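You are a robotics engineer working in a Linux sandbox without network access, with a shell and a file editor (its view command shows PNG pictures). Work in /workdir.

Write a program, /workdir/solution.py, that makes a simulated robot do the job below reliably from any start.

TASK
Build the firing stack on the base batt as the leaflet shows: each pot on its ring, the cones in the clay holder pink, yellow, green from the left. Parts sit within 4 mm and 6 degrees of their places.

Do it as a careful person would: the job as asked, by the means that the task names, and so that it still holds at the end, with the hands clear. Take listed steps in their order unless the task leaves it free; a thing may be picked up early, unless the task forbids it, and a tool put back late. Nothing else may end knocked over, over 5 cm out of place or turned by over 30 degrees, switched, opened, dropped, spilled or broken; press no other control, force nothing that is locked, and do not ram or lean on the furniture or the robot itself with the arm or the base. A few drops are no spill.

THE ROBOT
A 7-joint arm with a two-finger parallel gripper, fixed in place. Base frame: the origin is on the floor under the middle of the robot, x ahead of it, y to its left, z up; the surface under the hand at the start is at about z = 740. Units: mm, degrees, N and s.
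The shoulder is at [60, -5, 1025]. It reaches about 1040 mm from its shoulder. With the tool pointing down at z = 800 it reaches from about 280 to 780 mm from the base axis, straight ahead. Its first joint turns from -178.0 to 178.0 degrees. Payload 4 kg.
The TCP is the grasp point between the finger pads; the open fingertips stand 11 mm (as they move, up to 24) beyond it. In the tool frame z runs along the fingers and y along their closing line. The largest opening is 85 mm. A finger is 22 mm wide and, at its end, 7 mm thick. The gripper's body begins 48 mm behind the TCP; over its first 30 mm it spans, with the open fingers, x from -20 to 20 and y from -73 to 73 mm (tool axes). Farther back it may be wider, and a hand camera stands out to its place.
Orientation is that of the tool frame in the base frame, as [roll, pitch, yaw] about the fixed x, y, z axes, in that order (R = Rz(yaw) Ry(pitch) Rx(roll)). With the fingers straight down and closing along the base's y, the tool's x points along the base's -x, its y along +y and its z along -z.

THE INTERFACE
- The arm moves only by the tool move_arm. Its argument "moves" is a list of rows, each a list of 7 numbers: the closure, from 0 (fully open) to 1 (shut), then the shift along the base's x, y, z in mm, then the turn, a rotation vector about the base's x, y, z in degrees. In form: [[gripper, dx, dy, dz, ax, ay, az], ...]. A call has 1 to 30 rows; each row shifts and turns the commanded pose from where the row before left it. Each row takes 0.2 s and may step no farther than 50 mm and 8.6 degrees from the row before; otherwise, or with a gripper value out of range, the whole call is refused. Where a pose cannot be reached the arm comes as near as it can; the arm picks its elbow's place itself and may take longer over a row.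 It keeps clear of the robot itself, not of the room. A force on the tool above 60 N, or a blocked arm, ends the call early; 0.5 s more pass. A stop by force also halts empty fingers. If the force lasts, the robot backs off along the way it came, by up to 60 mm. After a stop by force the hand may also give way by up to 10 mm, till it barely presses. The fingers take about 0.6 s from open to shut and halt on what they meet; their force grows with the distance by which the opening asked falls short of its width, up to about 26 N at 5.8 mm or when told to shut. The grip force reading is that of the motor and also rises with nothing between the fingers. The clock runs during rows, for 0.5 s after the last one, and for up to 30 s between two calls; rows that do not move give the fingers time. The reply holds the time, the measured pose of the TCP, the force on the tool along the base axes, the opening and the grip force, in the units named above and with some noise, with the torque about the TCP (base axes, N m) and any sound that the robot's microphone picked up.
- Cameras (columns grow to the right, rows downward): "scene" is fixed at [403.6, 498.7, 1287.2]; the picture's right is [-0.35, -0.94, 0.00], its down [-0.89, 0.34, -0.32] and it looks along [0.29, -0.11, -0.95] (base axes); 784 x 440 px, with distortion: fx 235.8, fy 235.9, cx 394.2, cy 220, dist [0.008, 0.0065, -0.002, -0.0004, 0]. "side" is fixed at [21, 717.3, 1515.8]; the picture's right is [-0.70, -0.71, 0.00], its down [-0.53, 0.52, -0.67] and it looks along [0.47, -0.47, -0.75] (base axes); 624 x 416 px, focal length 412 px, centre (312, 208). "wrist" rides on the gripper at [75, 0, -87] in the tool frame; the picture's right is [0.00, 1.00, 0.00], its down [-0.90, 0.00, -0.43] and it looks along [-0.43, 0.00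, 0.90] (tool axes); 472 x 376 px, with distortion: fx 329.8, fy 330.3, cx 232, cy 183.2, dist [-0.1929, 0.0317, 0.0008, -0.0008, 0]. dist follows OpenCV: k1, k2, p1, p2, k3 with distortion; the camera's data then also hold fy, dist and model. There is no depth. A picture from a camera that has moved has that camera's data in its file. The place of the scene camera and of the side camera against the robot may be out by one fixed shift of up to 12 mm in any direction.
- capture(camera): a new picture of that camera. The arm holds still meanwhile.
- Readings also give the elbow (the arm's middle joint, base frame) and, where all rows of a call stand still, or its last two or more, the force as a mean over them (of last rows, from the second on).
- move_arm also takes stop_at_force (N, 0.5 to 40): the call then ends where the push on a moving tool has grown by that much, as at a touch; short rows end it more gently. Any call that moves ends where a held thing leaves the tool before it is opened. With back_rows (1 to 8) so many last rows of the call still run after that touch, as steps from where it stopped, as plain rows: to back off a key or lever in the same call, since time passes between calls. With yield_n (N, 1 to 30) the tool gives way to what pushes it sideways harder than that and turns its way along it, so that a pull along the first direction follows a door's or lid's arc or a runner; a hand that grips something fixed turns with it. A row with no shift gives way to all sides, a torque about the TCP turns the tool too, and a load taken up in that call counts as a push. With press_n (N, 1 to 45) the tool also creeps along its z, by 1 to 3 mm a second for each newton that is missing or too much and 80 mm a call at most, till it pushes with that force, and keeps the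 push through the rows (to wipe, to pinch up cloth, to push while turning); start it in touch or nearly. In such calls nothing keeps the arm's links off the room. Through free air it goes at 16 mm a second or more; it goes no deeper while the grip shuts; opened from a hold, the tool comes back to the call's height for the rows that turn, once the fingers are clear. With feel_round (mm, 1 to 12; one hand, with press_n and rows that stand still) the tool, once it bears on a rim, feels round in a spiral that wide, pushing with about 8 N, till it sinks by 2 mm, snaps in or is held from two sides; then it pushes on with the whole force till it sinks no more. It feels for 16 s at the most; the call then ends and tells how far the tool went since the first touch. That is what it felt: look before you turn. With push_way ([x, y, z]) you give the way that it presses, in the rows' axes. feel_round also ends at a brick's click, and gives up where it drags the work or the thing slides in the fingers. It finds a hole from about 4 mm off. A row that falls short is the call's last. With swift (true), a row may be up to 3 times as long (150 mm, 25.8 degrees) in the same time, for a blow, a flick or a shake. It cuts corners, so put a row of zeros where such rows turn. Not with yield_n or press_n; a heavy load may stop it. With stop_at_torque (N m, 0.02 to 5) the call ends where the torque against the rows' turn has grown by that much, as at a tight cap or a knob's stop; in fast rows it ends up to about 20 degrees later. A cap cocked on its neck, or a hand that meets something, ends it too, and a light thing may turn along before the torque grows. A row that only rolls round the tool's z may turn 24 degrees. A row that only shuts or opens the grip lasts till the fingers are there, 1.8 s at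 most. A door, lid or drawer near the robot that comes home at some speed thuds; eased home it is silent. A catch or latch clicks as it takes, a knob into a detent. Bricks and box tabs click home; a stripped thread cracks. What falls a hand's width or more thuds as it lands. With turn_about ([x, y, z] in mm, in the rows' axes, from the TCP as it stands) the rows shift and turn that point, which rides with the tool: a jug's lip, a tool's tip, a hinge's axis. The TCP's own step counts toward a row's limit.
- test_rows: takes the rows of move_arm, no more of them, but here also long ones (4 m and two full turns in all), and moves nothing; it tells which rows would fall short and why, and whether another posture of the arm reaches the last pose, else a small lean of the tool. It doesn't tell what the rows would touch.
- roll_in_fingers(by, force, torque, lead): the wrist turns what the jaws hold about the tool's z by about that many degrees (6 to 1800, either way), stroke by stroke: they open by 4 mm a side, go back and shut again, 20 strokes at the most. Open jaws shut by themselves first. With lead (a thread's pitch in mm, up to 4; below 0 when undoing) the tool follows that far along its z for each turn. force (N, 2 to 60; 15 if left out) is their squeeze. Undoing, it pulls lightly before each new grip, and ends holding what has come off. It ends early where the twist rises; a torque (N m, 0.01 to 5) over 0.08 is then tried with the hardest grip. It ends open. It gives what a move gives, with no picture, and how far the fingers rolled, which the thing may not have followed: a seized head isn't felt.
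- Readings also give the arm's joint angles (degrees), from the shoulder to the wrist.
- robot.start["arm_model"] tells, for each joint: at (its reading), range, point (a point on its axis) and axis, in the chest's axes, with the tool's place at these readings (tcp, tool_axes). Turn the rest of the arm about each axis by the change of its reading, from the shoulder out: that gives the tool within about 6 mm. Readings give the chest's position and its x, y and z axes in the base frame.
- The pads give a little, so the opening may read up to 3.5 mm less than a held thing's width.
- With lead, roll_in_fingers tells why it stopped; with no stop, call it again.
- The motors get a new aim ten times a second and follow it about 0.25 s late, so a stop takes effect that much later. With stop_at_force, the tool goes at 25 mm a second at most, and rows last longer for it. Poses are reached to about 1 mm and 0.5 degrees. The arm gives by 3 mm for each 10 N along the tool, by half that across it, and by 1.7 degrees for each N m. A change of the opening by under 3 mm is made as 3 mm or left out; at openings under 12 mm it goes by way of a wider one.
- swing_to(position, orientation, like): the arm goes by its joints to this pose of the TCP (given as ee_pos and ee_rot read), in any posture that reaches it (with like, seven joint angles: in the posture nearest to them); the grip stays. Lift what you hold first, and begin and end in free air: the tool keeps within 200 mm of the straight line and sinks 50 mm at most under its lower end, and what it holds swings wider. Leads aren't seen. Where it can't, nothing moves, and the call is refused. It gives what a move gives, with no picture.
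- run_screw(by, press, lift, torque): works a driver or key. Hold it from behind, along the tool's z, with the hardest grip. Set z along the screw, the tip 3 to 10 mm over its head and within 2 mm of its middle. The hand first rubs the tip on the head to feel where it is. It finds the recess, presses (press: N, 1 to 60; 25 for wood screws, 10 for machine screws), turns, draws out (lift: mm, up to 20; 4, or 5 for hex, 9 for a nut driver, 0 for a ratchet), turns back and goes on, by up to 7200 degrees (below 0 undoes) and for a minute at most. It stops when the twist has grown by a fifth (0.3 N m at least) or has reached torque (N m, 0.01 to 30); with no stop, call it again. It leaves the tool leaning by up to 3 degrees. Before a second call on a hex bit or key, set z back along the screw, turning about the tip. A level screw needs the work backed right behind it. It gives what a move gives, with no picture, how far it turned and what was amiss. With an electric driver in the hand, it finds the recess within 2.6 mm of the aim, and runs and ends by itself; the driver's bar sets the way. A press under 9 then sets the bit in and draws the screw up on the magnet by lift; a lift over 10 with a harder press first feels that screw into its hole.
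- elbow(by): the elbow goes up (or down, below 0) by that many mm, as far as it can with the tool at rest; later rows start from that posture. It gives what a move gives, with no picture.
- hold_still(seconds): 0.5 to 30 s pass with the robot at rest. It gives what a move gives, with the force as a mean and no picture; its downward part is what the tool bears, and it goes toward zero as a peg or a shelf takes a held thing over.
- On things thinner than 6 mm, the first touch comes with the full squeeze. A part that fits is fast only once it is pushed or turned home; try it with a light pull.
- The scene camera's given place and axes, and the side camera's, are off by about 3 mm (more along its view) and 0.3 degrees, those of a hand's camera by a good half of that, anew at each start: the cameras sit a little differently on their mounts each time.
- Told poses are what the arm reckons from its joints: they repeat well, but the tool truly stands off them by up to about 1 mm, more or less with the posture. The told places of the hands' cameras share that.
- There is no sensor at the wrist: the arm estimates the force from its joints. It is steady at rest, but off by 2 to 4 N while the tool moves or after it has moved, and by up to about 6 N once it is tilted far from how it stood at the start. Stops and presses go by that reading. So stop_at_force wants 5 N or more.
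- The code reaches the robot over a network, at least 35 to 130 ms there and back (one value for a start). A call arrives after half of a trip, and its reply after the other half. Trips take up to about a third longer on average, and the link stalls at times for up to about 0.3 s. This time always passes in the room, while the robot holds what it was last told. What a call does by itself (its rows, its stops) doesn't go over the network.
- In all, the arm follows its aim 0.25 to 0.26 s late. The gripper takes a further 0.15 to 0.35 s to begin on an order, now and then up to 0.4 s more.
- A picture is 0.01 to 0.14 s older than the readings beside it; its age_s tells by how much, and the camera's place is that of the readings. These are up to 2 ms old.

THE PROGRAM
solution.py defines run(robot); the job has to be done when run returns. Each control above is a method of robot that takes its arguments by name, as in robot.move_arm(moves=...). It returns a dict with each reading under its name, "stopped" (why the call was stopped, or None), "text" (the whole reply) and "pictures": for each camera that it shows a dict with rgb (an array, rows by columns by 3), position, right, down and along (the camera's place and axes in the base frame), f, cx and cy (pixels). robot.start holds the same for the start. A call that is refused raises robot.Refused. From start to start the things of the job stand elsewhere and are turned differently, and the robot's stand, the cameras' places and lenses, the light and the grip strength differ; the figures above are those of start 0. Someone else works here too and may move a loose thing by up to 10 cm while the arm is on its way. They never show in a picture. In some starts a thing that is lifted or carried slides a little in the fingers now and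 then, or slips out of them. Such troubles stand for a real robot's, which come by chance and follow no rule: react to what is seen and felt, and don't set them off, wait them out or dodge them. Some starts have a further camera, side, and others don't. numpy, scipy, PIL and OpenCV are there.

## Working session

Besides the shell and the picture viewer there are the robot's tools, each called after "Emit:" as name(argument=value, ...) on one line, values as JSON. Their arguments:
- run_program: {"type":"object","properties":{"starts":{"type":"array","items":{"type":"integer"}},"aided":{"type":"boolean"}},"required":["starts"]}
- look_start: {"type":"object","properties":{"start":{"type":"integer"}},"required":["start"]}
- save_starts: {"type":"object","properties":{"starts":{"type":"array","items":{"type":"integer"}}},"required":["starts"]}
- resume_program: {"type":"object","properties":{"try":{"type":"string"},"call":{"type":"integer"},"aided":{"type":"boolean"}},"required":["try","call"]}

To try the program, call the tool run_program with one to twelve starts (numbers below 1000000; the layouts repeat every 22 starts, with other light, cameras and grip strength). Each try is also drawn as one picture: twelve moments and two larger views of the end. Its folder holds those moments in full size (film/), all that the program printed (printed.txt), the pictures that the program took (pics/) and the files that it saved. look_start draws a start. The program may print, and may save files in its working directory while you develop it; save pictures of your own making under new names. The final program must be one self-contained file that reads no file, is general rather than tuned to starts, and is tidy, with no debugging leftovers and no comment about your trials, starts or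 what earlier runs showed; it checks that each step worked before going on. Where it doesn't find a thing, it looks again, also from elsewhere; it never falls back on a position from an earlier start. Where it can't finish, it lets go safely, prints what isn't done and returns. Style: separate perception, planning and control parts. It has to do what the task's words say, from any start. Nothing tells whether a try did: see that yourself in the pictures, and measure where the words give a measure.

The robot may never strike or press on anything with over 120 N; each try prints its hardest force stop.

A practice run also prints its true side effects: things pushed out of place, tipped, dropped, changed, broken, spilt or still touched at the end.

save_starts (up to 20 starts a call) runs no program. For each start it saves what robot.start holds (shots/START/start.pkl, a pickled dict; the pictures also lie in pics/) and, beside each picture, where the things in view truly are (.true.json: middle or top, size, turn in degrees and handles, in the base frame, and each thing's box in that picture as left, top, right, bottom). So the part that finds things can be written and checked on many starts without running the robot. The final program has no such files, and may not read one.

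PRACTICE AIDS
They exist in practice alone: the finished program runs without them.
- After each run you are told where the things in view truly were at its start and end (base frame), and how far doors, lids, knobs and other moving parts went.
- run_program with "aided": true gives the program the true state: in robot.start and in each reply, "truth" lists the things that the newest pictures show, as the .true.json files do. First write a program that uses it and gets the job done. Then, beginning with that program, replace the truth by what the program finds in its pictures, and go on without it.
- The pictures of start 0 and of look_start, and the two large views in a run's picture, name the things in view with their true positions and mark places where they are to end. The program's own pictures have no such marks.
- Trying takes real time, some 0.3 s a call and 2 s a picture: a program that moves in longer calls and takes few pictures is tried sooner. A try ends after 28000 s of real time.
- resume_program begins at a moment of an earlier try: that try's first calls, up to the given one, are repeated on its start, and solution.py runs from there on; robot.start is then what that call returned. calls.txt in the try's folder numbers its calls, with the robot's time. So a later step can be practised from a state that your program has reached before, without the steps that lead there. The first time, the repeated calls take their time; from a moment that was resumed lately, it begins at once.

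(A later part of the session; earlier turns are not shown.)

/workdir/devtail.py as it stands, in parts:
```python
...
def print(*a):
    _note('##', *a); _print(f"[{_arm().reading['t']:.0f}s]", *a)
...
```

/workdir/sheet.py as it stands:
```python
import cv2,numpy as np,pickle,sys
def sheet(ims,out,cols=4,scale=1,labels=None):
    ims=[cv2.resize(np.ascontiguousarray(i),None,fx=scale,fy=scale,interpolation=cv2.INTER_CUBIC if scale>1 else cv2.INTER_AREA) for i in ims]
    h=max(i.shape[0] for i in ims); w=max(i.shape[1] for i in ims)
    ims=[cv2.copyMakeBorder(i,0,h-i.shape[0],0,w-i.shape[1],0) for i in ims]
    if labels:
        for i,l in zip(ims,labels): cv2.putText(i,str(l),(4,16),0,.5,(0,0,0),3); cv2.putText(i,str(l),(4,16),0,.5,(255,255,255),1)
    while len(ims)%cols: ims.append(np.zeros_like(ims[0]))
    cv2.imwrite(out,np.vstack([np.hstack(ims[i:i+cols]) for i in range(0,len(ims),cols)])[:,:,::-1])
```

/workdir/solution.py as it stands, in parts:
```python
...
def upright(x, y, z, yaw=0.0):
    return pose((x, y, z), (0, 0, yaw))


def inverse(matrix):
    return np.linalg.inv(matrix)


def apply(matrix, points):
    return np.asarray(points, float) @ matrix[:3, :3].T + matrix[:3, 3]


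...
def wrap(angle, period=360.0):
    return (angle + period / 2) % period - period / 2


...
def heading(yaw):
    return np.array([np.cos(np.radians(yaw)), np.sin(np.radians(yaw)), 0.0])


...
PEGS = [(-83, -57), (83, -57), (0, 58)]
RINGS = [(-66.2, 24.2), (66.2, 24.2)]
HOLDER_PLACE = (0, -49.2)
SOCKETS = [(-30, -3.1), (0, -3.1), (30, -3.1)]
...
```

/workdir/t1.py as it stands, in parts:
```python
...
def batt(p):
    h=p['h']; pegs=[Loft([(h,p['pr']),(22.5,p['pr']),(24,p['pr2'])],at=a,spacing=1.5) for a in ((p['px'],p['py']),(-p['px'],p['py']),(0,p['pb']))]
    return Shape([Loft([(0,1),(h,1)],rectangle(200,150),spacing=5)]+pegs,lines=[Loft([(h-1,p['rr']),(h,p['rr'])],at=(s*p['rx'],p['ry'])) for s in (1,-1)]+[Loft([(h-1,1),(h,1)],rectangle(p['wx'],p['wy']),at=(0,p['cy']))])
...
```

Emit:
run_program(starts=[20,21,310002,310003,310004,310005,310006,310007,310008,310009,310010,310011])

```text
start 20: the program ran to its end; ended at 534 s after 355 calls; force stops 0; side effects: none; picture: runs/049_start20/film.png
truly, at the start (base frame, mm): base batt middle [407.0, 324.0, 752.0], turned -39.0 degrees; tall kiln prop middle [195.0, 672.0, 787.0], turned 56.0 degrees; tall kiln prop middle [80.0, 596.0, 787.0], turned -107.0 degrees; tall kiln prop middle [223.0, 315.0, 787.0], turned 110.0 degrees; short kiln prop middle [488.0, 32.0, 773.0], turned -155.0 degrees; short kiln prop middle [611.0, 32.0, 773.0], turned 108.0 degrees; short kiln prop middle [490.0, 188.0, 773.0], turned 61.0 degrees; slotted shelf middle [335.0, 604.0, 762.0], turned -48.0 degrees; slotted shelf middle [685.0, 180.0, 762.0], turned -52.0 degrees; cone holder middle [602.0, 394.0, 747.0], turned -151.0 degrees; firing cone middle [548.0, 475.0, 769.0], turned -91.0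 degrees; firing cone middle [426.0, 490.0, 769.0], turned -45.0 degrees; firing cone middle [460.0, 532.0, 769.0], turned -32.0 degrees; salt jar middle [136.0, 474.0, 761.0], turned 110.0 degrees; salt jar lid middle [148.0, 354.0, 753.0], turned 162.0 degrees; bud vase middle [425.0, 125.0, 773.0], turned 40.0 degrees
truly, at the end (base frame, mm): base batt middle [407.0, 324.0, 752.0], turned -39.0 degrees; tall kiln prop middle [435.0, 229.0, 803.0], turned 2.0 degrees; tall kiln prop middle [307.0, 332.0, 803.0], turned -131.0 degrees; tall kiln prop middle [444.0, 369.0, 803.0], turned 86.0 degrees; short kiln prop middle [308.0, 333.0, 875.0], turned -104.0 degrees; short kiln prop middle [443.0, 369.0, 875.0], turned 144.0 degrees; short kiln prop middle [436.0, 229.0, 875.0], turned 67.0 degrees; slotted shelf middle [407.0, 326.0, 896.0], turned -39.0 degrees; slotted shelf middle [407.0, 325.0, 838.0], turned -39.0 degrees; cone holder middle [377.0, 286.0, 763.0], turned -39.0 degrees; firing cone middle [354.0, 305.0, 790.0], turned -39.0 degrees; firing cone middle [378.0, 286.0, 790.0], turned -39.0 degrees; firing cone middle [401.0, 266.0, 790.0], turned -39.0 degrees; salt jar middle [371.0, 385.0, 777.0], turned 86.0 degrees; salt jar lid middle [371.0, 385.0, 804.0], turned 138.0 degrees; bud vase middle [474.0, 301.0, 789.0], turned 61.0 degrees
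The stack is built.

start 21: the program ran to its end; ended at 609 s after 375 calls; force stops 0; side effects: none; picture: runs/049_start21/film.png
truly, at the start (base frame, mm): base batt middle [479.0, -214.0, 752.0], turned -132.0 degrees; tall kiln prop middle [540.0, -41.0, 787.0], turned 0.0 degrees; tall kiln prop middle [605.0, 73.0, 787.0], turned 48.0 degrees; tall kiln prop middle [817.0, 118.0, 787.0], turned -144.0 degrees; short kiln prop middle [229.0, -273.0, 773.0], turned 178.0 degrees; short kiln prop middle [264.0, -230.0, 773.0], turned 22.0 degrees; short kiln prop middle [423.0, -111.0, 773.0], turned -51.0 degrees; slotted shelf middle [779.0, -131.0, 762.0], turned -143.0 degrees; slotted shelf middle [345.0, -486.0, 762.0], turned -167.0 degrees; cone holder middle [549.0, -366.0, 747.0], turned 167.0 degrees; firing cone middle [607.0, -435.0, 769.0], turned 144.0 degrees; firing cone middle [658.0, -236.0, 769.0], turned -127.0 degrees; firing cone middle [731.0, -285.0, 769.0], turned -59.0 degrees; salt jar middle [732.0, 40.0, 761.0], turned -136.0 degrees; salt jar lid middle [666.0, 119.0, 753.0], turned 120.0 degrees; bud vase middle [311.0, -143.0, 773.0], turned 87.0 degrees
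truly, at the end (base frame, mm): base batt middle [479.0, -214.0, 752.0], turned -132.0 degrees; tall kiln prop middle [522.0, -253.0, 803.0], turned -27.0 degrees; tall kiln prop middle [381.0, -237.0, 803.0], turned 6.0 degrees; tall kiln prop middle [491.0, -114.0, 803.0], turned -159.0 degrees; short kiln prop middle [382.0, -238.0, 875.0], turned -164.0 degrees; short kiln prop middle [523.0, -254.0, 875.0], turned 40.0 degrees; short kiln prop middle [492.0, -115.0, 875.0], turned -48.0 degrees; slotted shelf middle [480.0, -215.0, 896.0], turned -132.0 degrees; slotted shelf middle [479.0, -214.0, 838.0], turned -132.0 degrees; cone holder middle [443.0, -181.0, 763.0], turned -132.0 degrees; firing cone middle [457.0, -158.0, 790.0], turned 109.0 degrees; firing cone middle [442.0, -181.0, 790.0], turned -132.0 degrees; firing cone middle [421.0, -198.0, 790.0], turned -11.0 degrees; salt jar middle [541.0, -181.0, 777.0], turned -163.0 degrees; salt jar lid middle [541.0, -180.0, 804.0], turned 93.0 degrees; bud vase middle [453.0, -279.0, 789.0], turned 91.0 degrees
Setback: the bowl has moved.
The stack is built.

start 310002: the program ran to its end; ended at 547 s after 363 calls; force stops 0; side effects: none; picture: runs/049_start310002/film.png
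truly, at the start (base frame, mm): base batt middle [454.0, 137.0, 752.0], turned -179.0 degrees; tall kiln prop middle [385.0, 250.0, 787.0], turned 96.0 degrees; tall kiln prop middle [399.0, 419.0, 787.0], turned 133.0 degrees; tall kiln prop middle [331.0, 327.0, 787.0], turned 175.0 degrees; short kiln prop middle [683.0, 128.0, 773.0], turned -43.0 degrees; short kiln prop middle [369.0, -25.0, 773.0], turned -177.0 degrees; short kiln prop middle [297.0, -84.0, 773.0], turned -41.0 degrees; slotted shelf middle [534.0, 516.0, 762.0], turned -86.0 degrees; slotted shelf middle [565.0, -55.0, 762.0], turned -90.0 degrees; cone holder middle [598.0, 121.0, 747.0], turned -87.0 degrees; firing cone middle [654.0, 77.0, 769.0], turned -97.0 degrees; firing cone middle [565.0, 361.0, 769.0], turned -67.0 degrees; firing cone middle [706.0, 244.0, 769.0], turned 117.0 degrees; salt jar middle [451.0, 286.0, 761.0], turned -160.0 degrees; salt jar lid middle [326.0, 456.0, 753.0], turned -148.0 degrees; bud vase middle [406.0, -101.0, 773.0], turned 12.0 degrees
truly, at the end (base frame, mm): base batt middle [455.0, 137.0, 752.0], turned -179.0 degrees; tall kiln prop middle [537.0, 194.0, 803.0], turned 82.0 degrees; tall kiln prop middle [371.0, 192.0, 803.0], turned 119.0 degrees; tall kiln prop middle [455.0, 79.0, 803.0], turned 131.0 degrees; short kiln prop middle [537.0, 195.0, 875.0], turned -27.0 degrees; short kiln prop middle [372.0, 193.0, 875.0], turned -146.0 degrees; short kiln prop middle [456.0, 79.0, 875.0], turned -37.0 degrees; slotted shelf middle [455.0, 137.0, 838.0], turned -179.0 degrees; slotted shelf middle [456.0, 137.0, 896.0], turned -179.0 degrees; cone holder middle [454.0, 186.0, 763.0], turned -179.0 degrees; firing cone middle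 [487.0, 191.0, 790.0], turned -59.0 degrees; firing cone middle [457.0, 190.0, 790.0], turned -59.0 degrees; firing cone middle [424.0, 185.0, 790.0], turned -179.0 degrees; salt jar middle [521.0, 114.0, 777.0], turned 170.0 degrees; salt jar lid middle [520.0, 114.0, 804.0], turned 168.0 degrees; bud vase middle [389.0, 112.0, 789.0], turned 43.0 degrees
The stack is built.

start 310003: the program ran to its end; ended at 527 s after 355 calls; force stops 0; side effects: none; picture: runs/049_start310003/film.png
truly, at the start (base frame, mm): base batt middle [229.0, -507.0, 752.0], turned 170.0 degrees; tall kiln prop middle [442.0, -457.0, 787.0], turned 65.0 degrees; tall kiln prop middle [229.0, -354.0, 787.0], turned 24.0 degrees; tall kiln prop middle [279.0, -368.0, 787.0], turned 81.0 degrees; short kiln prop middle [406.0, -353.0, 773.0], turned -2.0 degrees; short kiln prop middle [-49.0, -387.0, 773.0], turned 56.0 degrees; short kiln prop middle [174.0, -360.0, 773.0], turned -17.0 degrees; slotted shelf middle [505.0, -615.0, 762.0], turned 180.0 degrees; slotted shelf middle [-5.0, -639.0, 762.0], turned 175.0 degrees; cone holder middle [177.0, -648.0, 747.0], turned 178.0 degrees; firing cone middle [283.0, -668.0, 769.0], turned 172.0 degrees; firing cone middle [379.0, -421.0, 769.0], turned -81.0 degrees; firing cone middle [323.0, -673.0, 769.0], turned 172.0 degrees; salt jar middle [472.0, -384.0, 761.0], turned 140.0 degrees; salt jar lid middle [598.0, -443.0, 753.0], turned 141.0 degrees; bud vase middle [-52.0, -490.0, 773.0], turned -161.0 degrees
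truly, at the end (base frame, mm): base batt middle [229.0, -507.0, 752.0], turned 170.0 degrees; tall kiln prop middle [157.0, -436.0, 803.0], turned 40.0 degrees; tall kiln prop middle [219.0, -564.0, 803.0], turned 14.0 degrees; tall kiln prop middle [320.0, -465.0, 803.0], turned 86.0 degrees; short kiln prop middle [219.0, -565.0, 875.0], turned -27.0 degrees; short kiln prop middle [320.0, -466.0, 875.0], turned 106.0 degrees; short kiln prop middle [157.0, -437.0, 875.0], turned -27.0 degrees; slotted shelf middle [229.0, -508.0, 896.0], turned 170.0 degrees; slotted shelf middle [229.0, -507.0, 838.0], turned 170.0 degrees; cone holder middle [237.0, -459.0, 763.0], turned 170.0 degrees; firing cone middle [266.0, -464.0, 790.0], turned 170.0 degrees; firing cone middle [241.0, -456.0, 790.0], turned -70.0 degrees; firing cone middle [211.0, -450.0, 790.0], turned -70.0 degrees; salt jar middle [290.0, -542.0, 777.0], turned 115.0 degrees; salt jar lid middle [290.0, -543.0, 804.0], turned 116.0 degrees; bud vase middle [160.0, -519.0, 789.0], turned -141.0 degrees
The stack is built.

start 310004: the program ran to its end; ended at 547 s after 351 calls; force stops 0; side effects: none; picture: runs/049_start310004/film.png
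truly, at the start (base frame, mm): base batt middle [555.0, -309.0, 752.0], turned -142.0 degrees; tall kiln prop middle [417.0, -272.0, 787.0], turned -147.0 degrees; tall kiln prop middle [662.0, -204.0, 787.0], turned -44.0 degrees; tall kiln prop middle [753.0, -13.0, 787.0], turned 98.0 degrees; short kiln prop middle [410.0, -416.0, 773.0], turned -77.0 degrees; short kiln prop middle [270.0, -442.0, 773.0], turned -31.0 degrees; short kiln prop middle [491.0, -192.0, 773.0], turned -121.0 degrees; slotted shelf middle [856.0, -134.0, 762.0], turned -139.0 degrees; slotted shelf middle [467.0, -561.0, 762.0], turned -140.0 degrees; cone holder middle [647.0, -496.0, 747.0], turned -40.0 degrees; firing cone middle [755.0, -428.0, 769.0], turned 25.0 degrees; firing cone middle [725.0, -259.0, 769.0], turned 147.0 degrees; firing cone middle [803.0, -363.0, 769.0], turned -121.0 degrees; salt jar middle [624.0, -113.0, 761.0], turned -132.0 degrees; salt jar lid middle [685.0, -58.0, 753.0], turned 65.0 degrees; bud vase middle [285.0, -610.0, 773.0], turned -134.0 degrees
truly, at the end (base frame, mm): base batt middle [555.0, -309.0, 752.0], turned -142.0 degrees; tall kiln prop middle [591.0, -354.0, 803.0], turned -139.0 degrees; tall kiln prop middle [454.0, -314.0, 803.0], turned -67.0 degrees; tall kiln prop middle [585.0, -213.0, 803.0], turned 75.0 degrees; short kiln prop middle [591.0, -355.0, 875.0], turned -55.0 degrees; short kiln prop middle [586.0, -213.0, 875.0], turned 6.0 degrees; short kiln prop middle [455.0, -315.0, 875.0], turned -128.0 degrees; slotted shelf middle [557.0, -310.0, 896.0], turned -142.0 degrees; slotted shelf middle [556.0, -309.0, 838.0], turned -142.0 degrees; cone holder middle [525.0, -270.0, 763.0], turned -142.0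 degrees; firing cone middle [544.0, -250.0, 790.0], turned 97.0 degrees; firing cone middle [525.0, -270.0, 790.0], turned -142.0 degrees; firing cone middle [500.0, -284.0, 790.0], turned -21.0 degrees; salt jar middle [622.0, -287.0, 777.0], turned -154.0 degrees; salt jar lid middle [622.0, -287.0, 804.0], turned 43.0 degrees; bud vase middle [518.0, -369.0, 789.0], turned -96.0 degrees
The stack is built.

start 310005: the program ran to its end; ended at 532 s after 356 calls; force stops 0; side effects: none; picture: runs/049_start310005/film.png
truly, at the start (base frame, mm): base batt middle [468.0, -159.0, 752.0], turned -130.0 degrees; tall kiln prop middle [386.0, -30.0, 787.0], turned -138.0 degrees; tall kiln prop middle [667.0, 42.0, 787.0], turned 10.0 degrees; tall kiln prop middle [855.0, -4.0, 787.0], turned 115.0 degrees; short kiln prop middle [533.0, -394.0, 773.0], turned -4.0 degrees; short kiln prop middle [342.0, -281.0, 773.0], turned 108.0 degrees; short kiln prop middle [206.0, -363.0, 773.0], turned -57.0 degrees; slotted shelf middle [721.0, -77.0, 762.0], turned -135.0 degrees; slotted shelf middle [360.0, -455.0, 762.0], turned -117.0 degrees; cone holder middle [500.0, -325.0, 747.0], turned -131.0 degrees; firing cone middle [624.0, -329.0, 769.0], turned 2.0 degrees; firing cone middle [627.0, -209.0, 769.0], turned -137.0 degrees; firing cone middle [667.0, -263.0, 769.0], turned -72.0 degrees; salt jar middle [654.0, 145.0, 761.0], turned 119.0 degrees; salt jar lid middle [543.0, 93.0, 753.0], turned 150.0 degrees; bud vase middle [71.0, -448.0, 773.0], turned 112.0 degrees
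truly, at the end (base frame, mm): base batt middle [469.0, -159.0, 752.0], turned -130.0 degrees; tall kiln prop middle [513.0, -196.0, 803.0], turned -163.0 degrees; tall kiln prop middle [478.0, -59.0, 803.0], turned -1.0 degrees; tall kiln prop middle [372.0, -185.0, 803.0], turned 30.0 degrees; short kiln prop middle [479.0, -59.0, 875.0], turned 31.0 degrees; short kiln prop middle [514.0, -196.0, 875.0], turned 127.0 degrees; short kiln prop middle [372.0, -186.0, 875.0], turned -22.0 degrees; slotted shelf middle [470.0, -159.0, 896.0], turned -130.0 degrees; slotted shelf middle [470.0, -159.0, 838.0], turned -130.0 degrees; cone holder middle [431.0, -128.0, 763.0], turned -130.0 degrees; firing cone middle [448.0, -101.0, 790.0], turned -10.0 degrees; firing cone middle [431.0, -128.0, 790.0], turned -130.0 degrees; firing cone middle [410.0, -146.0, 790.0], turned -10.0 degrees; salt jar middle [530.0, -124.0, 777.0], turned 94.0 degrees; salt jar lid middle [530.0, -124.0, 804.0], turned 126.0 degrees; bud vase middle [444.0, -225.0, 789.0], turned 176.0 degrees
The stack is built.

start 310006: the program ran to its end; ended at 552 s after 356 calls; force stops 0; side effects: none; picture: runs/049_start310006/film.png
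truly, at the start (base frame, mm): base batt middle [459.0, 276.0, 752.0], turned -45.0 degrees; tall kiln prop middle [526.0, 109.0, 787.0], turned 139.0 degrees; tall kiln prop middle [121.0, 528.0, 787.0], turned -86.0 degrees; tall kiln prop middle [221.0, 312.0, 787.0], turned -62.0 degrees; short kiln prop middle [576.0, -17.0, 773.0], turned 14.0 degrees; short kiln prop middle [526.0, 40.0, 773.0], turned 96.0 degrees; short kiln prop middle [693.0, -82.0, 773.0], turned 111.0 degrees; slotted shelf middle [350.0, 496.0, 762.0], turned -46.0 degrees; slotted shelf middle [732.0, 148.0, 762.0], turned -46.0 degrees; cone holder middle [656.0, 300.0, 747.0], turned -98.0 degrees; firing cone middle [616.0, 378.0, 769.0], turned -171.0 degrees; firing cone middle [524.0, 504.0, 769.0], turned -70.0 degrees; firing cone middle [524.0, 386.0, 769.0], turned -43.0 degrees; salt jar middle [184.0, 390.0, 761.0], turned -119.0 degrees; salt jar lid middle [100.0, 457.0, 753.0], turned -51.0 degrees; bud vase middle [827.0, -41.0, 773.0], turned -95.0 degrees
truly, at the end (base frame, mm): base batt middle [459.0, 276.0, 752.0], turned -45.0 degrees; tall kiln prop middle [477.0, 177.0, 803.0], turned 154.0 degrees; tall kiln prop middle [360.0, 294.0, 803.0], turned -116.0 degrees; tall kiln prop middle [500.0, 317.0, 803.0], turned -92.0 degrees; short kiln prop middle [360.0, 294.0, 875.0], turned 59.0 degrees; short kiln prop middle [500.0, 317.0, 875.0], turned 126.0 degrees; short kiln prop middle [477.0, 177.0, 875.0], turned 141.0 degrees; slotted shelf middle [457.0, 275.0, 896.0], turned -45.0 degrees; slotted shelf middle [459.0, 277.0, 838.0], turned -45.0 degrees; cone holder middle [425.0, 242.0, 763.0], turned -45.0 degrees; firing cone middle [402.0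, 258.0, 790.0], turned -165.0 degrees; firing cone middle [425.0, 241.0, 790.0], turned -45.0 degrees; firing cone middle [446.0, 220.0, 790.0], turned -46.0 degrees; salt jar middle [429.0, 341.0, 777.0], turned -149.0 degrees; salt jar lid middle [429.0, 340.0, 804.0], turned -96.0 degrees; bud vase middle [522.0, 247.0, 789.0], turned -65.0 degrees
The stack is built.

start 310007: the program ran to its end; ended at 572 s after 360 calls; force stops 0; side effects: none; picture: runs/049_start310007/film.png
truly, at the start (base frame, mm): base batt middle [286.0, -527.0, 752.0], turned -178.0 degrees; tall kiln prop middle [370.0, -748.0, 787.0], turned 138.0 degrees; tall kiln prop middle [270.0, -409.0, 787.0], turned 151.0 degrees; tall kiln prop middle [601.0, -463.0, 787.0], turned -137.0 degrees; short kiln prop middle [197.0, -408.0, 773.0], turned -93.0 degrees; short kiln prop middle [-14.0, -346.0, 773.0], turned -167.0 degrees; short kiln prop middle [38.0, -408.0, 773.0], turned -107.0 degrees; slotted shelf middle [603.0, -615.0, 762.0], turned -158.0 degrees; slotted shelf middle [41.0, -622.0, 762.0], turned 179.0 degrees; cone holder middle [209.0, -696.0, 747.0], turned -148.0 degrees; firing cone middle [315.0, -648.0, 769.0], turned 180.0 degrees; firing cone middle [446.0, -720.0, 769.0], turned -112.0 degrees; firing cone middle [355.0, -648.0, 769.0], turned 180.0 degrees; salt jar middle [731.0, -378.0, 761.0], turned -94.0 degrees; salt jar lid middle [675.0, -453.0, 753.0], turned -174.0 degrees; bud vase middle [132.0, -424.0, 773.0], turned -26.0 degrees
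truly, at the end (base frame, mm): base batt middle [286.0, -527.0, 752.0], turned -178.0 degrees; tall kiln prop middle [367.0, -467.0, 803.0], turned 171.0 degrees; tall kiln prop middle [202.0, -473.0, 803.0], turned 138.0 degrees; tall kiln prop middle [289.0, -585.0, 803.0], turned -164.0 degrees; short kiln prop middle [367.0, -467.0, 875.0], turned -76.0 degrees; short kiln prop middle [289.0, -585.0, 875.0], turned -134.0 degrees; short kiln prop middle [202.0, -474.0, 875.0], turned -90.0 degrees; slotted shelf middle [287.0, -528.0, 896.0], turned -178.0 degrees; slotted shelf middle [286.0, -528.0, 838.0], turned -177.0 degrees; cone holder middle [285.0, -479.0, 763.0], turned -178.0 degrees; firing cone middle [314.0, -477.0, 790.0], turned -178.0 degrees; firing cone middle [284.0, -479.0, 790.0], turned -178.0 degrees; firing cone middle [257.0, -475.0, 790.0], turned -58.0 degrees; salt jar middle [353.0, -549.0, 777.0], turned -122.0 degrees; salt jar lid middle [353.0, -549.0, 804.0], turned 159.0 degrees; bud vase middle [222.0, -553.0, 789.0], turned -24.0 degrees
The stack is built.

start 310008: the program ran to its end; ended at 557 s after 372 calls; force stops 0; side effects: none; picture: runs/049_start310008/film.png
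truly, at the start (base frame, mm): base batt middle [520.0, -209.0, 752.0], turned -141.0 degrees; tall kiln prop middle [487.0, -55.0, 787.0], turned 41.0 degrees; tall kiln prop middle [676.0, 35.0, 787.0], turned -109.0 degrees; tall kiln prop middle [681.0, 114.0, 787.0], turned -78.0 degrees; short kiln prop middle [378.0, -178.0, 773.0], turned -180.0 degrees; short kiln prop middle [347.0, -260.0, 773.0], turned 60.0 degrees; short kiln prop middle [207.0, -304.0, 773.0], turned 158.0 degrees; slotted shelf middle [787.0, -72.0, 762.0], turned -148.0 degrees; slotted shelf middle [323.0, -471.0, 762.0], turned -137.0 degrees; cone holder middle [502.0, -414.0, 747.0], turned -131.0 degrees; firing cone middle [585.0, -383.0, 769.0], turned -71.0 degrees; firing cone middle [724.0, -318.0, 769.0], turned 50.0 degrees; firing cone middle [639.0, -400.0, 769.0], turned -170.0 degrees; salt jar middle [616.0, 63.0, 761.0], turned -135.0 degrees; salt jar lid middle [597.0, -53.0, 753.0], turned -135.0 degrees; bud vase middle [397.0, -314.0, 773.0], turned -135.0 degrees
truly, at the end (base frame, mm): base batt middle [520.0, -209.0, 752.0], turned -141.0 degrees; tall kiln prop middle [420.0, -216.0, 803.0], turned 19.0 degrees; tall kiln prop middle [556.0, -255.0, 803.0], turned -144.0 degrees; tall kiln prop middle [549.0, -114.0, 803.0], turned -99.0 degrees; short kiln prop middle [420.0, -216.0, 875.0], turned 173.0 degrees; short kiln prop middle [550.0, -115.0, 875.0], turned 84.0 degrees; short kiln prop middle [556.0, -255.0, 875.0], turned -164.0 degrees; slotted shelf middle [521.0, -210.0, 896.0], turned -142.0 degrees; slotted shelf middle [521.0, -210.0, 838.0], turned -141.0 degrees; cone holder middle [490.0, -172.0, 763.0], turned -141.0 degrees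; firing cone middle [512.0, -148.0, 790.0], turned -21.0 degrees; firing cone middle [486.0, -170.0, 790.0], turned 99.0 degrees; firing cone middle [466.0, -190.0, 790.0], turned -141.0 degrees; salt jar middle [587.0, -187.0, 777.0], turned -157.0 degrees; salt jar lid middle [587.0, -187.0, 804.0], turned -156.0 degrees; bud vase middle [483.0, -269.0, 789.0], turned -126.0 degrees
Setback: the hand met something on its way to the jar.
The stack is built.

start 310009: the program ran to its end; ended at 563 s after 358 calls; force stops 0; side effects: none; picture: runs/049_start310009/film.png
truly, at the start (base frame, mm): base batt middle [487.0, -182.0, 752.0], turned -131.0 degrees; tall kiln prop middle [599.0, -65.0, 787.0], turned 49.0 degrees; tall kiln prop middle [509.0, 88.0, 787.0], turned -119.0 degrees; tall kiln prop middle [650.0, 242.0, 787.0], turned 37.0 degrees; short kiln prop middle [319.0, -241.0, 773.0], turned 23.0 degrees; short kiln prop middle [86.0, -387.0, 773.0], turned 11.0 degrees; short kiln prop middle [209.0, -304.0, 773.0], turned 15.0 degrees; slotted shelf middle [798.0, -26.0, 762.0], turned -122.0 degrees; slotted shelf middle [396.0, -435.0, 762.0], turned -143.0 degrees; cone holder middle [545.0, -348.0, 747.0], turned 149.0 degrees; firing cone middle [639.0, -212.0, 769.0], turned -140.0 degrees; firing cone middle [608.0, -306.0, 769.0], turned 156.0 degrees; firing cone middle [689.0, -276.0, 769.0], turned -77.0 degrees; salt jar middle [771.0, 186.0, 761.0], turned -127.0 degrees; salt jar lid middle [697.0, 77.0, 753.0], turned 127.0 degrees; bud vase middle [265.0, -369.0, 773.0], turned -107.0 degrees
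truly, at the end (base frame, mm): base batt middle [487.0, -182.0, 752.0], turned -131.0 degrees; tall kiln prop middle [499.0, -82.0, 803.0], turned 53.0 degrees; tall kiln prop middle [390.0, -207.0, 803.0], turned -160.0 degrees; tall kiln prop middle [530.0, -220.0, 803.0], turned -5.0 degrees; short kiln prop middle [531.0, -221.0, 875.0], turned 42.0 degrees; short kiln prop middle [390.0, -207.0, 875.0], turned 59.0 degrees; short kiln prop middle [500.0, -82.0, 875.0], turned 64.0 degrees; slotted shelf middle [488.0, -183.0, 896.0], turned -132.0 degrees; slotted shelf middle [488.0, -182.0, 838.0], turned -131.0 degrees; cone holder middle [452.0, -150.0, 763.0], turned -131.0 degrees; firing cone middle [472.0, -127.0, 790.0], turned -129.0 degrees; firing cone middle [447.0, -149.0, 790.0], turned 108.0 degrees; firing cone middle [431.0, -168.0, 790.0], turned -11.0 degrees; salt jar middle [550.0, -148.0, 777.0], turned -153.0 degrees; salt jar lid middle [549.0, -148.0, 804.0], turned 101.0 degrees; bud vase middle [462.0, -247.0, 789.0], turned -73.0 degrees
The stack is built.

start 310010: the program ran to its end; ended at 603 s after 404 calls; force stops 0; side effects: none; picture: runs/049_start310010/film.png
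truly, at the start (base frame, mm): base batt middle [479.0, -242.0, 752.0], turned -138.0 degrees; tall kiln prop middle [814.0, 105.0, 787.0], turned -153.0 degrees; tall kiln prop middle [426.0, -86.0, 787.0], turned -92.0 degrees; tall kiln prop middle [554.0, 14.0, 787.0], turned 51.0 degrees; short kiln prop middle [391.0, -138.0, 773.0], turned 83.0 degrees; short kiln prop middle [368.0, -329.0, 773.0], turned 134.0 degrees; short kiln prop middle [332.0, -190.0, 773.0], turned -47.0 degrees; slotted shelf middle [774.0, -86.0, 762.0], turned -134.0 degrees; slotted shelf middle [413.0, -511.0, 762.0], turned -124.0 degrees; cone holder middle [584.0, -411.0, 747.0], turned 64.0 degrees; firing cone middle [525.0, -357.0, 769.0], turned -26.0 degrees; firing cone middle [715.0, -218.0, 769.0], turned -112.0 degrees; firing cone middle [801.0, -218.0, 769.0], turned -43.0 degrees; salt jar middle [684.0, 66.0, 761.0], turned -174.0 degrees; salt jar lid middle [489.0, -33.0, 753.0], turned 30.0 degrees; bud vase middle [197.0, -430.0, 773.0], turned 84.0 degrees
truly, at the end (base frame, mm): base batt middle [479.0, -242.0, 752.0], turned -138.0 degrees; tall kiln prop middle [379.0, -255.0, 803.0], turned -159.0 degrees; tall kiln prop middle [518.0, -285.0, 803.0], turned -110.0 degrees; tall kiln prop middle [503.0, -144.0, 803.0], turned 33.0 degrees; short kiln prop middle [504.0, -144.0, 875.0], turned 95.0 degrees; short kiln prop middle [379.0, -255.0, 875.0], turned 131.0 degrees; short kiln prop middle [518.0, -285.0, 875.0], turned -50.0 degrees; slotted shelf middle [480.0, -242.0, 896.0], turned -138.0 degrees; slotted shelf middle [480.0, -241.0, 838.0], turned -138.0 degrees; cone holder middle [447.0, -205.0, 763.0], turned -139.0 degrees;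 firing cone middle [468.0, -180.0, 790.0], turned -19.0 degrees; firing cone middle [446.0, -205.0, 790.0], turned -139.0 degrees; firing cone middle [424.0, -224.0, 790.0], turned -136.0 degrees; salt jar middle [544.0, -216.0, 777.0], turned 153.0 degrees; salt jar lid middle [545.0, -216.0, 804.0], turned 12.0 degrees; bud vase middle [447.0, -304.0, 789.0], turned 111.0 degrees
Setback: the dish slipped out of the fingers.
Setback: the dish slipped out of the fingers.
The stack is built.

start 310011: the program ran to its end; ended at 533 s after 351 calls; force stops 0; side effects: none; picture: runs/049_start310011/film.png
truly, at the start (base frame, mm): base batt middle [262.0, -516.0, 752.0], turned -172.0 degrees; tall kiln prop middle [149.0, -390.0, 787.0], turned 153.0 degrees; tall kiln prop middle [547.0, -412.0, 787.0], turned -63.0 degrees; tall kiln prop middle [509.0, -354.0, 787.0], turned -71.0 degrees; short kiln prop middle [32.0, -389.0, 773.0], turned 149.0 degrees; short kiln prop middle [99.0, -442.0, 773.0], turned -62.0 degrees; short kiln prop middle [44.0, -484.0, 773.0], turned -178.0 degrees; slotted shelf middle [526.0, -587.0, 762.0], turned 159.0 degrees; slotted shelf middle [-5.0, -615.0, 762.0], turned 180.0 degrees; cone holder middle [137.0, -715.0, 747.0], turned 21.0 degrees; firing cone middle [262.0, -735.0, 769.0], turned -142.0 degrees; firing cone middle [453.0, -732.0, 769.0], turned 63.0 degrees; firing cone middle [286.0, -668.0, 769.0], turned -167.0 degrees; salt jar middle [617.0, -410.0, 761.0], turned -100.0 degrees; salt jar lid middle [214.0, -376.0, 753.0], turned -14.0 degrees; bud vase middle [-172.0, -421.0, 773.0], turned -86.0 degrees
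truly, at the end (base frame, mm): base batt middle [262.0, -516.0, 752.0], turned -172.0 degrees; tall kiln prop middle [269.0, -574.0, 803.0], turned 161.0 degrees; tall kiln prop middle [172.0, -471.0, 803.0], turned -100.0 degrees; tall kiln prop middle [336.0, -449.0, 803.0], turned -94.0 degrees; short kiln prop middle [270.0, -575.0, 875.0], turned 171.0 degrees; short kiln prop middle [337.0, -449.0, 875.0], turned -39.0 degrees; short kiln prop middle [172.0, -472.0, 875.0], turned -170.0 degrees; slotted shelf middle [263.0, -518.0, 896.0], turned -172.0 degrees; slotted shelf middle [262.0, -518.0, 838.0], turned -172.0 degrees; cone holder middle [255.0, -468.0, 763.0], turned -173.0 degrees; firing cone middle [285.0, -464.0, 790.0], turned -173.0 degrees; firing cone middle [255.0, -468.0, 790.0], turned -172.0 degrees; firing cone middle [228.0, -467.0, 790.0], turned -52.0 degrees; salt jar middle [330.0, -532.0, 777.0], turned -123.0 degrees; salt jar lid middle [330.0, -531.0, 804.0], turned -6.0 degrees; bud vase middle [200.0, -549.0, 789.0], turned -49.0 degrees
The stack is built.
```

```bash
cd /workdir && ls runs/049_start20 runs/049_start20/film; ls runs/049_start20/pics | head -8; ls runs/049_start20/pics | wc -l; cat runs/049_start20/printed.txt; tail -3 runs/049_start20/calls.txt | cut -c1-300; cat ev.py | head -60
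```

```text
runs/049_start20:
calls.txt
film
film.png
pics
printed.txt
solution.py

runs/049_start20/film:
00_0s.png
01_30s.png
02_68s.png
03_92s.png
04_119s.png
05_151s.png
06_178s.png
07_225s.png
08_288s.png
09_359s.png
10_447s.png
11_534s.png
000_scene.json
000_scene.png
000_side.json
000_side.png
000_wrist.json
000_wrist.png
001_wrist.json
001_wrist.png
310
The stack is built.
353 528.4 s capture
354 533.4 s move_arm
355 533.5 s capture
from lab import *
NAMES={'tall kiln prop':[(*p,63) for p in PEGS],'short kiln prop':[(*p,135) for p in PEGS],'slotted shelf':[(0,0,98),(0,0,156)],'cone holder':[(*HOLDER_PLACE,23)],'salt jar':[(*RINGS[0],37)],'salt jar lid':[(*RINGS[0],64)],'bud vase':[(*RINGS[1],49)],'firing cone':[(x,y+HOLDER_PLACE[1],50) for x,y in SOCKETS]}
def errors(truth):
    b=[t for t in truth if t['name']=='base batt'][0]; B=upright(*b['centre'][:2],740,b['yaw']); out={}
    for t in truth:
        if t['name'] in NAMES:
            c=np.array(t['centre'],float)
            if t['name']=='firing cone': c=c-2.75*heading(t['yaw']+90)
            p=apply(inverse(B),c); E=p-np.array(NAMES[t['name']]); i=np.linalg.norm(E,axis=1).argmin()
            yaw=wrap(t['yaw']-b['yaw'],120 if 'cone'==t['name'][-4:] else 360) if t['name'] in('slotted shelf','cone holder','firing cone') else 0
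            out[t['name'].split()[0][:5]+t['name'].split()[-1][:4]+str(i)]=np.array([*E[i],yaw,t['tilt']])
    return out
if __name__=='__main__':
    A={}
    for d in sorted(sum([glob.glob(f'runs/{a}*') for a in sys.argv[1:] if a!='-m'],[])):
        L=runlog(d[5:]); tr=[v['truth'] for v in L['views'] if v['truth']]
        if not tr: continue
        e=errors(tr[-1]); w=sorted(e,key=lambda k:-np.linalg.norm(e[k][:3]))[:3]
        print(d[5:],len(e),' '.join(f'{k}{np.round(e[k][:3],1)}' for k in w),'yaw',max(abs(v[3]) for v in e.values()),'tilt',max(v[4] for v in e.values()))
        for k in e:
            if np.linalg.norm(e[k][:3])<6: A.setdefault(k,[]).append(e[k])
    if '-m' in sys.argv:
        for k in sorted(A): print(k,np.mean(A[k],0)[:4],np.std(A[k],0)[:2])
```

View /workdir/runs/049_start20/film.png

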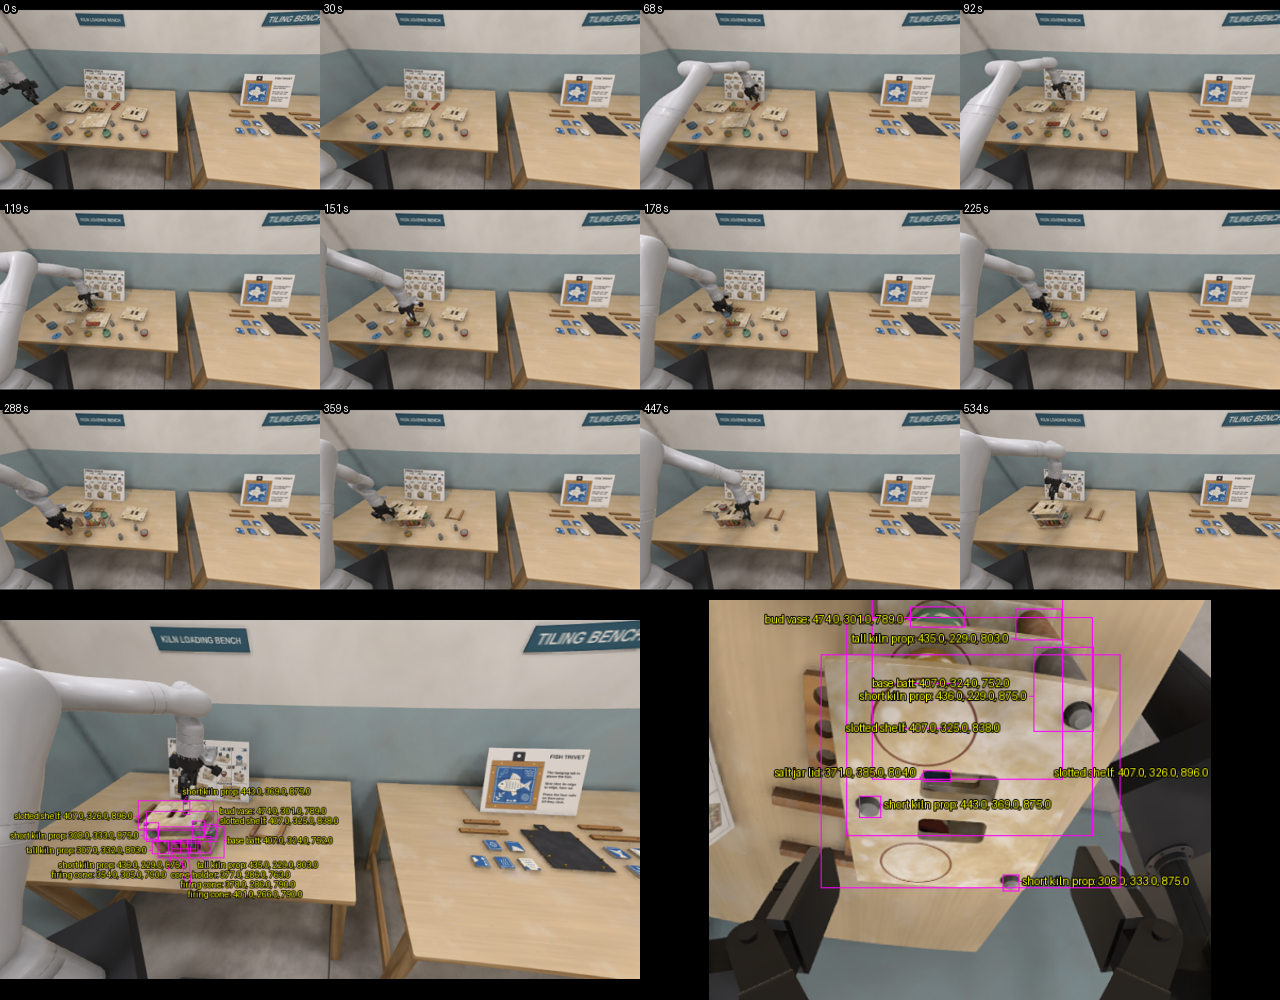

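```bash
cd /workdir && cat > end049.py <<'E'
import numpy as np
# batt(x,y,yaw); tall x3; short x3; shelves (x,y,z,yaw); holder; cones; jar; lid; vase
D={
20:((407,324,-39),[(435,229),(307,332),(444,369)],[(308,333),(443,369),(436,229)],[(407,326,-39),(407,325,-39)],(377,286,-39),[(354,305,-39),(378,286,-39),(401,266,-39)],(371,385),(371,385),(474,301)),
21:((479,-214,-132),[(522,-253),(381,-237),(491,-114)],[(382,-238),(523,-254),(492,-115)],[(480,-215,-132),(479,-214,-132)],(443,-181,-132),[(457,-158,109),(442,-181,-132),(421,-198,-11)],(541,-181),(541,-180),(453,-279)),
310002:((455,137,-179),[(537,194),(371,192),(455,79)],[(537,195),(372,193),(456,79)],[(455,137,-179),(456,137,-179)],(454,186,-179),[(487,191,-59),(457,190,-59),(424,185,-179)],(521,114),(520,114),(389,112)),
310003:((229,-507,170),[(157,-436),(219,-564),(320,-465)],[(219,-565),(320,-466),(157,-437)],[(229,-508,170),(229,-507,170)],(237,-459,170),[(266,-464,170),(241,-456,-70),(211,-450,-70)],(290,-542),(290,-543),(160,-519)),
310004:((555,-309,-142),[(591,-354),(454,-314),(585,-213)],[(591,-355),(586,-213),(455,-315)],[(557,-310,-142),(556,-309,-142)],(525,-270,-142),[(544,-250,97),(525,-270,-142),(500,-284,-21)],(622,-287),(622,-287),(518,-369)),
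310005:((469,-159,-130),[(513,-196),(478,-59),(372,-185)],[(479,-59),(514,-196),(372,-186)],[(470,-159,-130),(470,-159,-130)],(431,-128,-130),[(448,-101,-10),(431,-128,-130),(410,-146,-10)],(530,-124),(530,-124),(444,-225)),
310006:((459,276,-45),[(477,177),(360,294),(500,317)],[(360,294),(500,317),(477,177)],[(457,275,-45),(459,277,-45)],(425,242,-45),[(402,258,-165),(425,241,-45),(446,220,-46)],(429,341),(429,340),(522,247)),
310007:((286,-527,-178),[(367,-467),(202,-473),(289,-585)],[(367,-467),(289,-585),(202,-474)],[(287,-528,-178),(286,-528,-177)],(285,-479,-178),[(314,-477,-178),(284,-479,-178),(257,-475,-58)],(353,-549),(353,-549),(222,-553)),
310008:((520,-209,-141),[(420,-216),(556,-255),(549,-114)],[(420,-216),(550,-115),(556,-255)],[(521,-210,-142),(521,-210,-141)],(490,-172,-141),[(512,-148,-21),(486,-170,99),(466,-190,-141)],(587,-187),(587,-187),(483,-269)),
310009:((487,-182,-131),[(499,-82),(390,-207),(530,-220)],[(531,-221),(390,-207),(500,-82)],[(488,-183,-132),(488,-182,-131)],(452,-150,-131),[(472,-127,-129),(447,-149,108),(431,-168,-11)],(550,-148),(549,-148),(462,-247)),
310010:((479,-242,-138),[(379,-255),(518,-285),(503,-144)],[(504,-144),(379,-255),(518,-285)],[(480,-242,-138),(480,-241,-138)],(447,-205,-139),[(468,-180,-19),(446,-205,-139),(424,-224,-136)],(544,-216),(545,-216),(447,-304)),
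310011:((262,-516,-172),[(269,-574),(172,-471),(336,-449)],[(270,-575),(337,-449),(172,-472)],[(263,-518,-172),(262,-518,-172)],(255,-468,-173),[(285,-464,-173),(255,-468,-172),(228,-467,-52)],(330,-532),(330,-531),(200,-549)),
}
E
cat > endcheck.py <<'E'
import sys,importlib,numpy as np
from solution import *
D=importlib.import_module(sys.argv[1]).D
for s,(b,tall,short,shelf,holder,cones,jar,lid,vase) in D.items():
    B=inverse(upright(b[0],b[1],0,b[2])); loc=lambda p: apply(B,(p[0],p[1],0))[:2]; e={}; yaw={}
    for n,ps in(('tall',tall),('short',short)):
        idx=[np.linalg.norm(np.array(PEGS)-loc(p),axis=1).argmin() for p in ps]; assert sorted(idx)==[0,1,2]
        for i,p in zip(idx,ps): e[n+str(i)]=np.linalg.norm(loc(p)-PEGS[i])
    for i,p in enumerate(shelf): e['shelf%d'%i]=np.linalg.norm(loc(p)); yaw['shelf%d'%i]=wrap(p[2]-b[2])
    e['holder']=np.linalg.norm(loc(holder)-HOLDER_PLACE); yaw['holder']=wrap(holder[2]-b[2])
    for i,p in enumerate(cones):
        c=np.array([p[0],p[1],0.])-2.75*heading(p[2]+90); e['cone%d'%i]=np.linalg.norm(loc(c)-np.add(SOCKETS[i],HOLDER_PLACE)); yaw['cone%d'%i]=wrap(p[2]-b[2],120)
    e['jar']=np.linalg.norm(loc(jar)-RINGS[0]); e['lid']=np.linalg.norm(loc(lid)-RINGS[0]); e['vase']=np.linalg.norm(loc(vase)-RINGS[1])
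    w=max(e,key=e.get); y=max(yaw,key=lambda k:abs(yaw[k])); print(s,f'worst {w} {e[w]:.1f} mm; turn {y} {yaw[y]:.0f} deg')
E
python3 endcheck.py end049; ls runs/049_start20/pics | tail -12; cat runs/049_start20/pics/$(ls runs/049_start20/pics | grep json | tail -1) | head -c 900; sed -n 1,60p lab.py
```

```text
20 worst cone1 2.2 mm; turn shelf0 0 deg
21 worst short2 1.5 mm; turn cone0 1 deg
310002 worst lid 1.6 mm; turn shelf0 0 deg
310003 worst cone1 1.5 mm; turn shelf0 0 deg
310004 worst shelf0 2.2 mm; turn cone0 -1 deg
310005 worst cone0 1.5 mm; turn shelf0 0 deg
310006 worst shelf0 2.2 mm; turn cone2 -1 deg
310007 worst cone1 1.5 mm; turn shelf1 1 deg
310008 worst short0 2.9 mm; turn shelf0 -1 deg
310009 worst cone0 2.7 mm; turn cone0 2 deg
310010 worst short0 1.5 mm; turn cone2 2 deg
310011 worst shelf0 2.2 mm; turn holder -1 deg
384_wrist.json
384_wrist.png
386_wrist.json
386_wrist.png
388_wrist.json
388_wrist.png
391_wrist.json
391_wrist.png
394_wrist.json
394_wrist.png
397_wrist.json
397_wrist.png
{"position": [555.3, 233.9, 1056.4], "right": [-0.5334, -0.8459, 0.0058], "down": [-0.5917, 0.378, 0.712], "along": [-0.6045, 0.3763, -0.7022], "f": 329.8, "cx": 232.0, "cy": 183.2, "fy": 330.3, "dist": [-0.1929, 0.0317, 0.0008, -0.0008, 0], "model": "radial", "age_s": 0.016}import glob,pickle,time,sys
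from sheet import sheet
for f in sorted(glob.glob('/workdir/src/*.py')): exec(compile(open(f).read(),f,'exec'))
np.set_printoptions(suppress=True,precision=2,linewidth=200)
SURVEYS={int(d.split('start')[1]):d for d in glob.glob('/workdir/runs/007_*')+glob.glob('/workdir/runs/009_*')}
def eepose(r): return pose(r['ee_pos'],Rotation.from_euler('xyz',r['ee_rot'],degrees=True).as_rotvec(degrees=True))
def load(s,mount=None):
    D=pickle.load(open(SURVEYS[s]+'/log.pkl','rb')); mount=mount or Eye(CAMERA_MOUNT)
    V=[(t,View(p,eepose(r),r['width'],mount)) for t,p,r in D['log']]
    S=Scene(); S.eye=mount; S.learn_table([v for t,v in V[:2]])
    return [v for t,v in V if t[0]=='survey'],[v for t,v in V if t[0]=='batt'],D['truth'],D['start']
def u8(v): return np.clip(v.rgb,0,255).astype(np.uint8)
from scipy.spatial import cKDTree
def kinds(): return {k.name:k for k in LOOSE_THINGS+[BATT,STAND]}
def runlog(d):
    L=pickle.load(open(f'/workdir/runs/{d}/log.pkl','rb')); return L
def getview(L,i):
    e=L['views'][i]; v=View(e['picture'],e['tool'],e['opening'],Eye(*e['eye'])); v.index=i; return v
def parts_of(lst): K=kinds(); return [Part(K[n],p) for n,p in lst]
def overlay(v,parts,others=(),scale=3,crop=None,margin=15,dots=True):
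    trs=[Trace(v,p,[o for o in others if o is not p]) for p in parts]; trs=[t.match(2) for t in trs if len(t)>0]
    if crop is None and trs:
        px=np.vstack([t.pixels for t in trs]); lo=np.maximum(px.min(0)-margin,0).astype(int); hi=np.minimum(px.max(0)+margin,PICTURE_SIZE).astype(int)
    elif crop is None or crop=='all': lo,hi=np.zeros(2,int),np.array(PICTURE_SIZE)
    else: lo,hi=np.array(crop[:2]),np.array(crop[2:])
    im=cv2.resize(u8(v)[lo[1]:hi[1],lo[0]:hi[0]],None,fx=scale,fy=scale,interpolation=cv2.INTER_CUBIC)
    for t in trs if dots else []:
        for p,w,q in zip(t.pixels,t.weights,t.targets):
            c=((p-lo+.5)*scale-.5)*16; cv2.circle(im,(int(c[0]),int(c[1])),int(max(12,scale*7)),(0,255,0) if w>.3 and np.linalg.norm(p-q)<.8 else (255,0,255),-1,cv2.LINE_AA,4)
    return im
def shapefit(make,items,P,reaches=(4,3,2,2,1.5),pose_sig=None):
    """make(dict)->Shape; items: list of (view,group,pose,others); each group gets x,y(,z) offsets"""
    groups=sorted({g for v,g,T,o in items}); P=dict(P)
    for g in groups:
        for a,s in zip('xyz',pose_sig or (3,3,.4)): P[f'_{a}{g}']=(0,s)
    names=list(P); x0=np.array([P[k][0] for k in names],float); sig=np.array([P[k][1] for k in names],float); x=x0.copy()
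    def place(x):
        d=dict(zip(names,x)); sh=make(d); return sh,[shifted(T,[d['_'+a+str(g)] for a in 'xyz']) for v,g,T,o in items]
    key=lambda S:np.c_[S[:,:3],S[:,3:6]*5,S[:,6:12]*2]
    def alls(sh,eye): return np.vstack([sh.fixed]+[l.limbs(eye) for l in sh.solids])
    for reach in reaches:
        sh,Ts=place(x); K=Kind('x',sh,(0,0),(0,0)); trs=[]
        for (v,g,T0,o),T in zip(items,Ts):
            t=Trace(v,Part(K,T),o)
            if len(t)<8: trs.append(None); continue
            t.match(reach); A=alls(sh,apply(inverse(T),v.camera[:3,3])); t.S=A[cKDTree(A[:,:3]).query(t.points)[1]]; trs.append(t)
        def res(x):
            sh,Ts=place(x); out=[]
            for t,T in zip(trs,Ts):
                if t is None: continue
                A=alls(sh,apply(inverse(T),t.view.camera[:3,3])); j=cKDTree(key(A)).query(key(t.S))[1]; p=A[j,:3]; p=p+A[j,3:6]*((t.S[:,:3]-p)*A[j,3:6]).sum(1)[:,None]
                out.append(((t.view.project(apply(T,p))-t.targets)*t.normals).sum(1))
            return np.concatenate(out)
        r0=res(x); J=np.stack([(res(x+np.eye(len(x))[i]*.03)-r0)/.03 for i in range(len(x))],1); w0=np.concatenate([t.weights for t in trs if t]); d=np.zeros(len(x))
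        for it in range(6):
            r=r0+J@d; c=reach*(1 if it==0 else .4); w=w0/(1+(r/c)**2)**2; A=J.T@(J*w[:,None])+np.diag(1/sig**2); d=-np.linalg.solve(A,J.T@(w*r0)+(x-x0)/sig**2)
        x=x+d
    r=r0+J@d; sd=np.sqrt(np.diag(np.linalg.inv(A)))
    print('rms',round(np.sqrt((w*r*r).sum()/w.sum()),3),'sup',round(np.mean(w0*np.exp(-r*r)),2),' '.join(f'{k}={a:.2f}({b:.2f})' for k,a,b in zip(names,x,sd) if k[0]!='_' or k[1]=='z'))
    return place(x)
```

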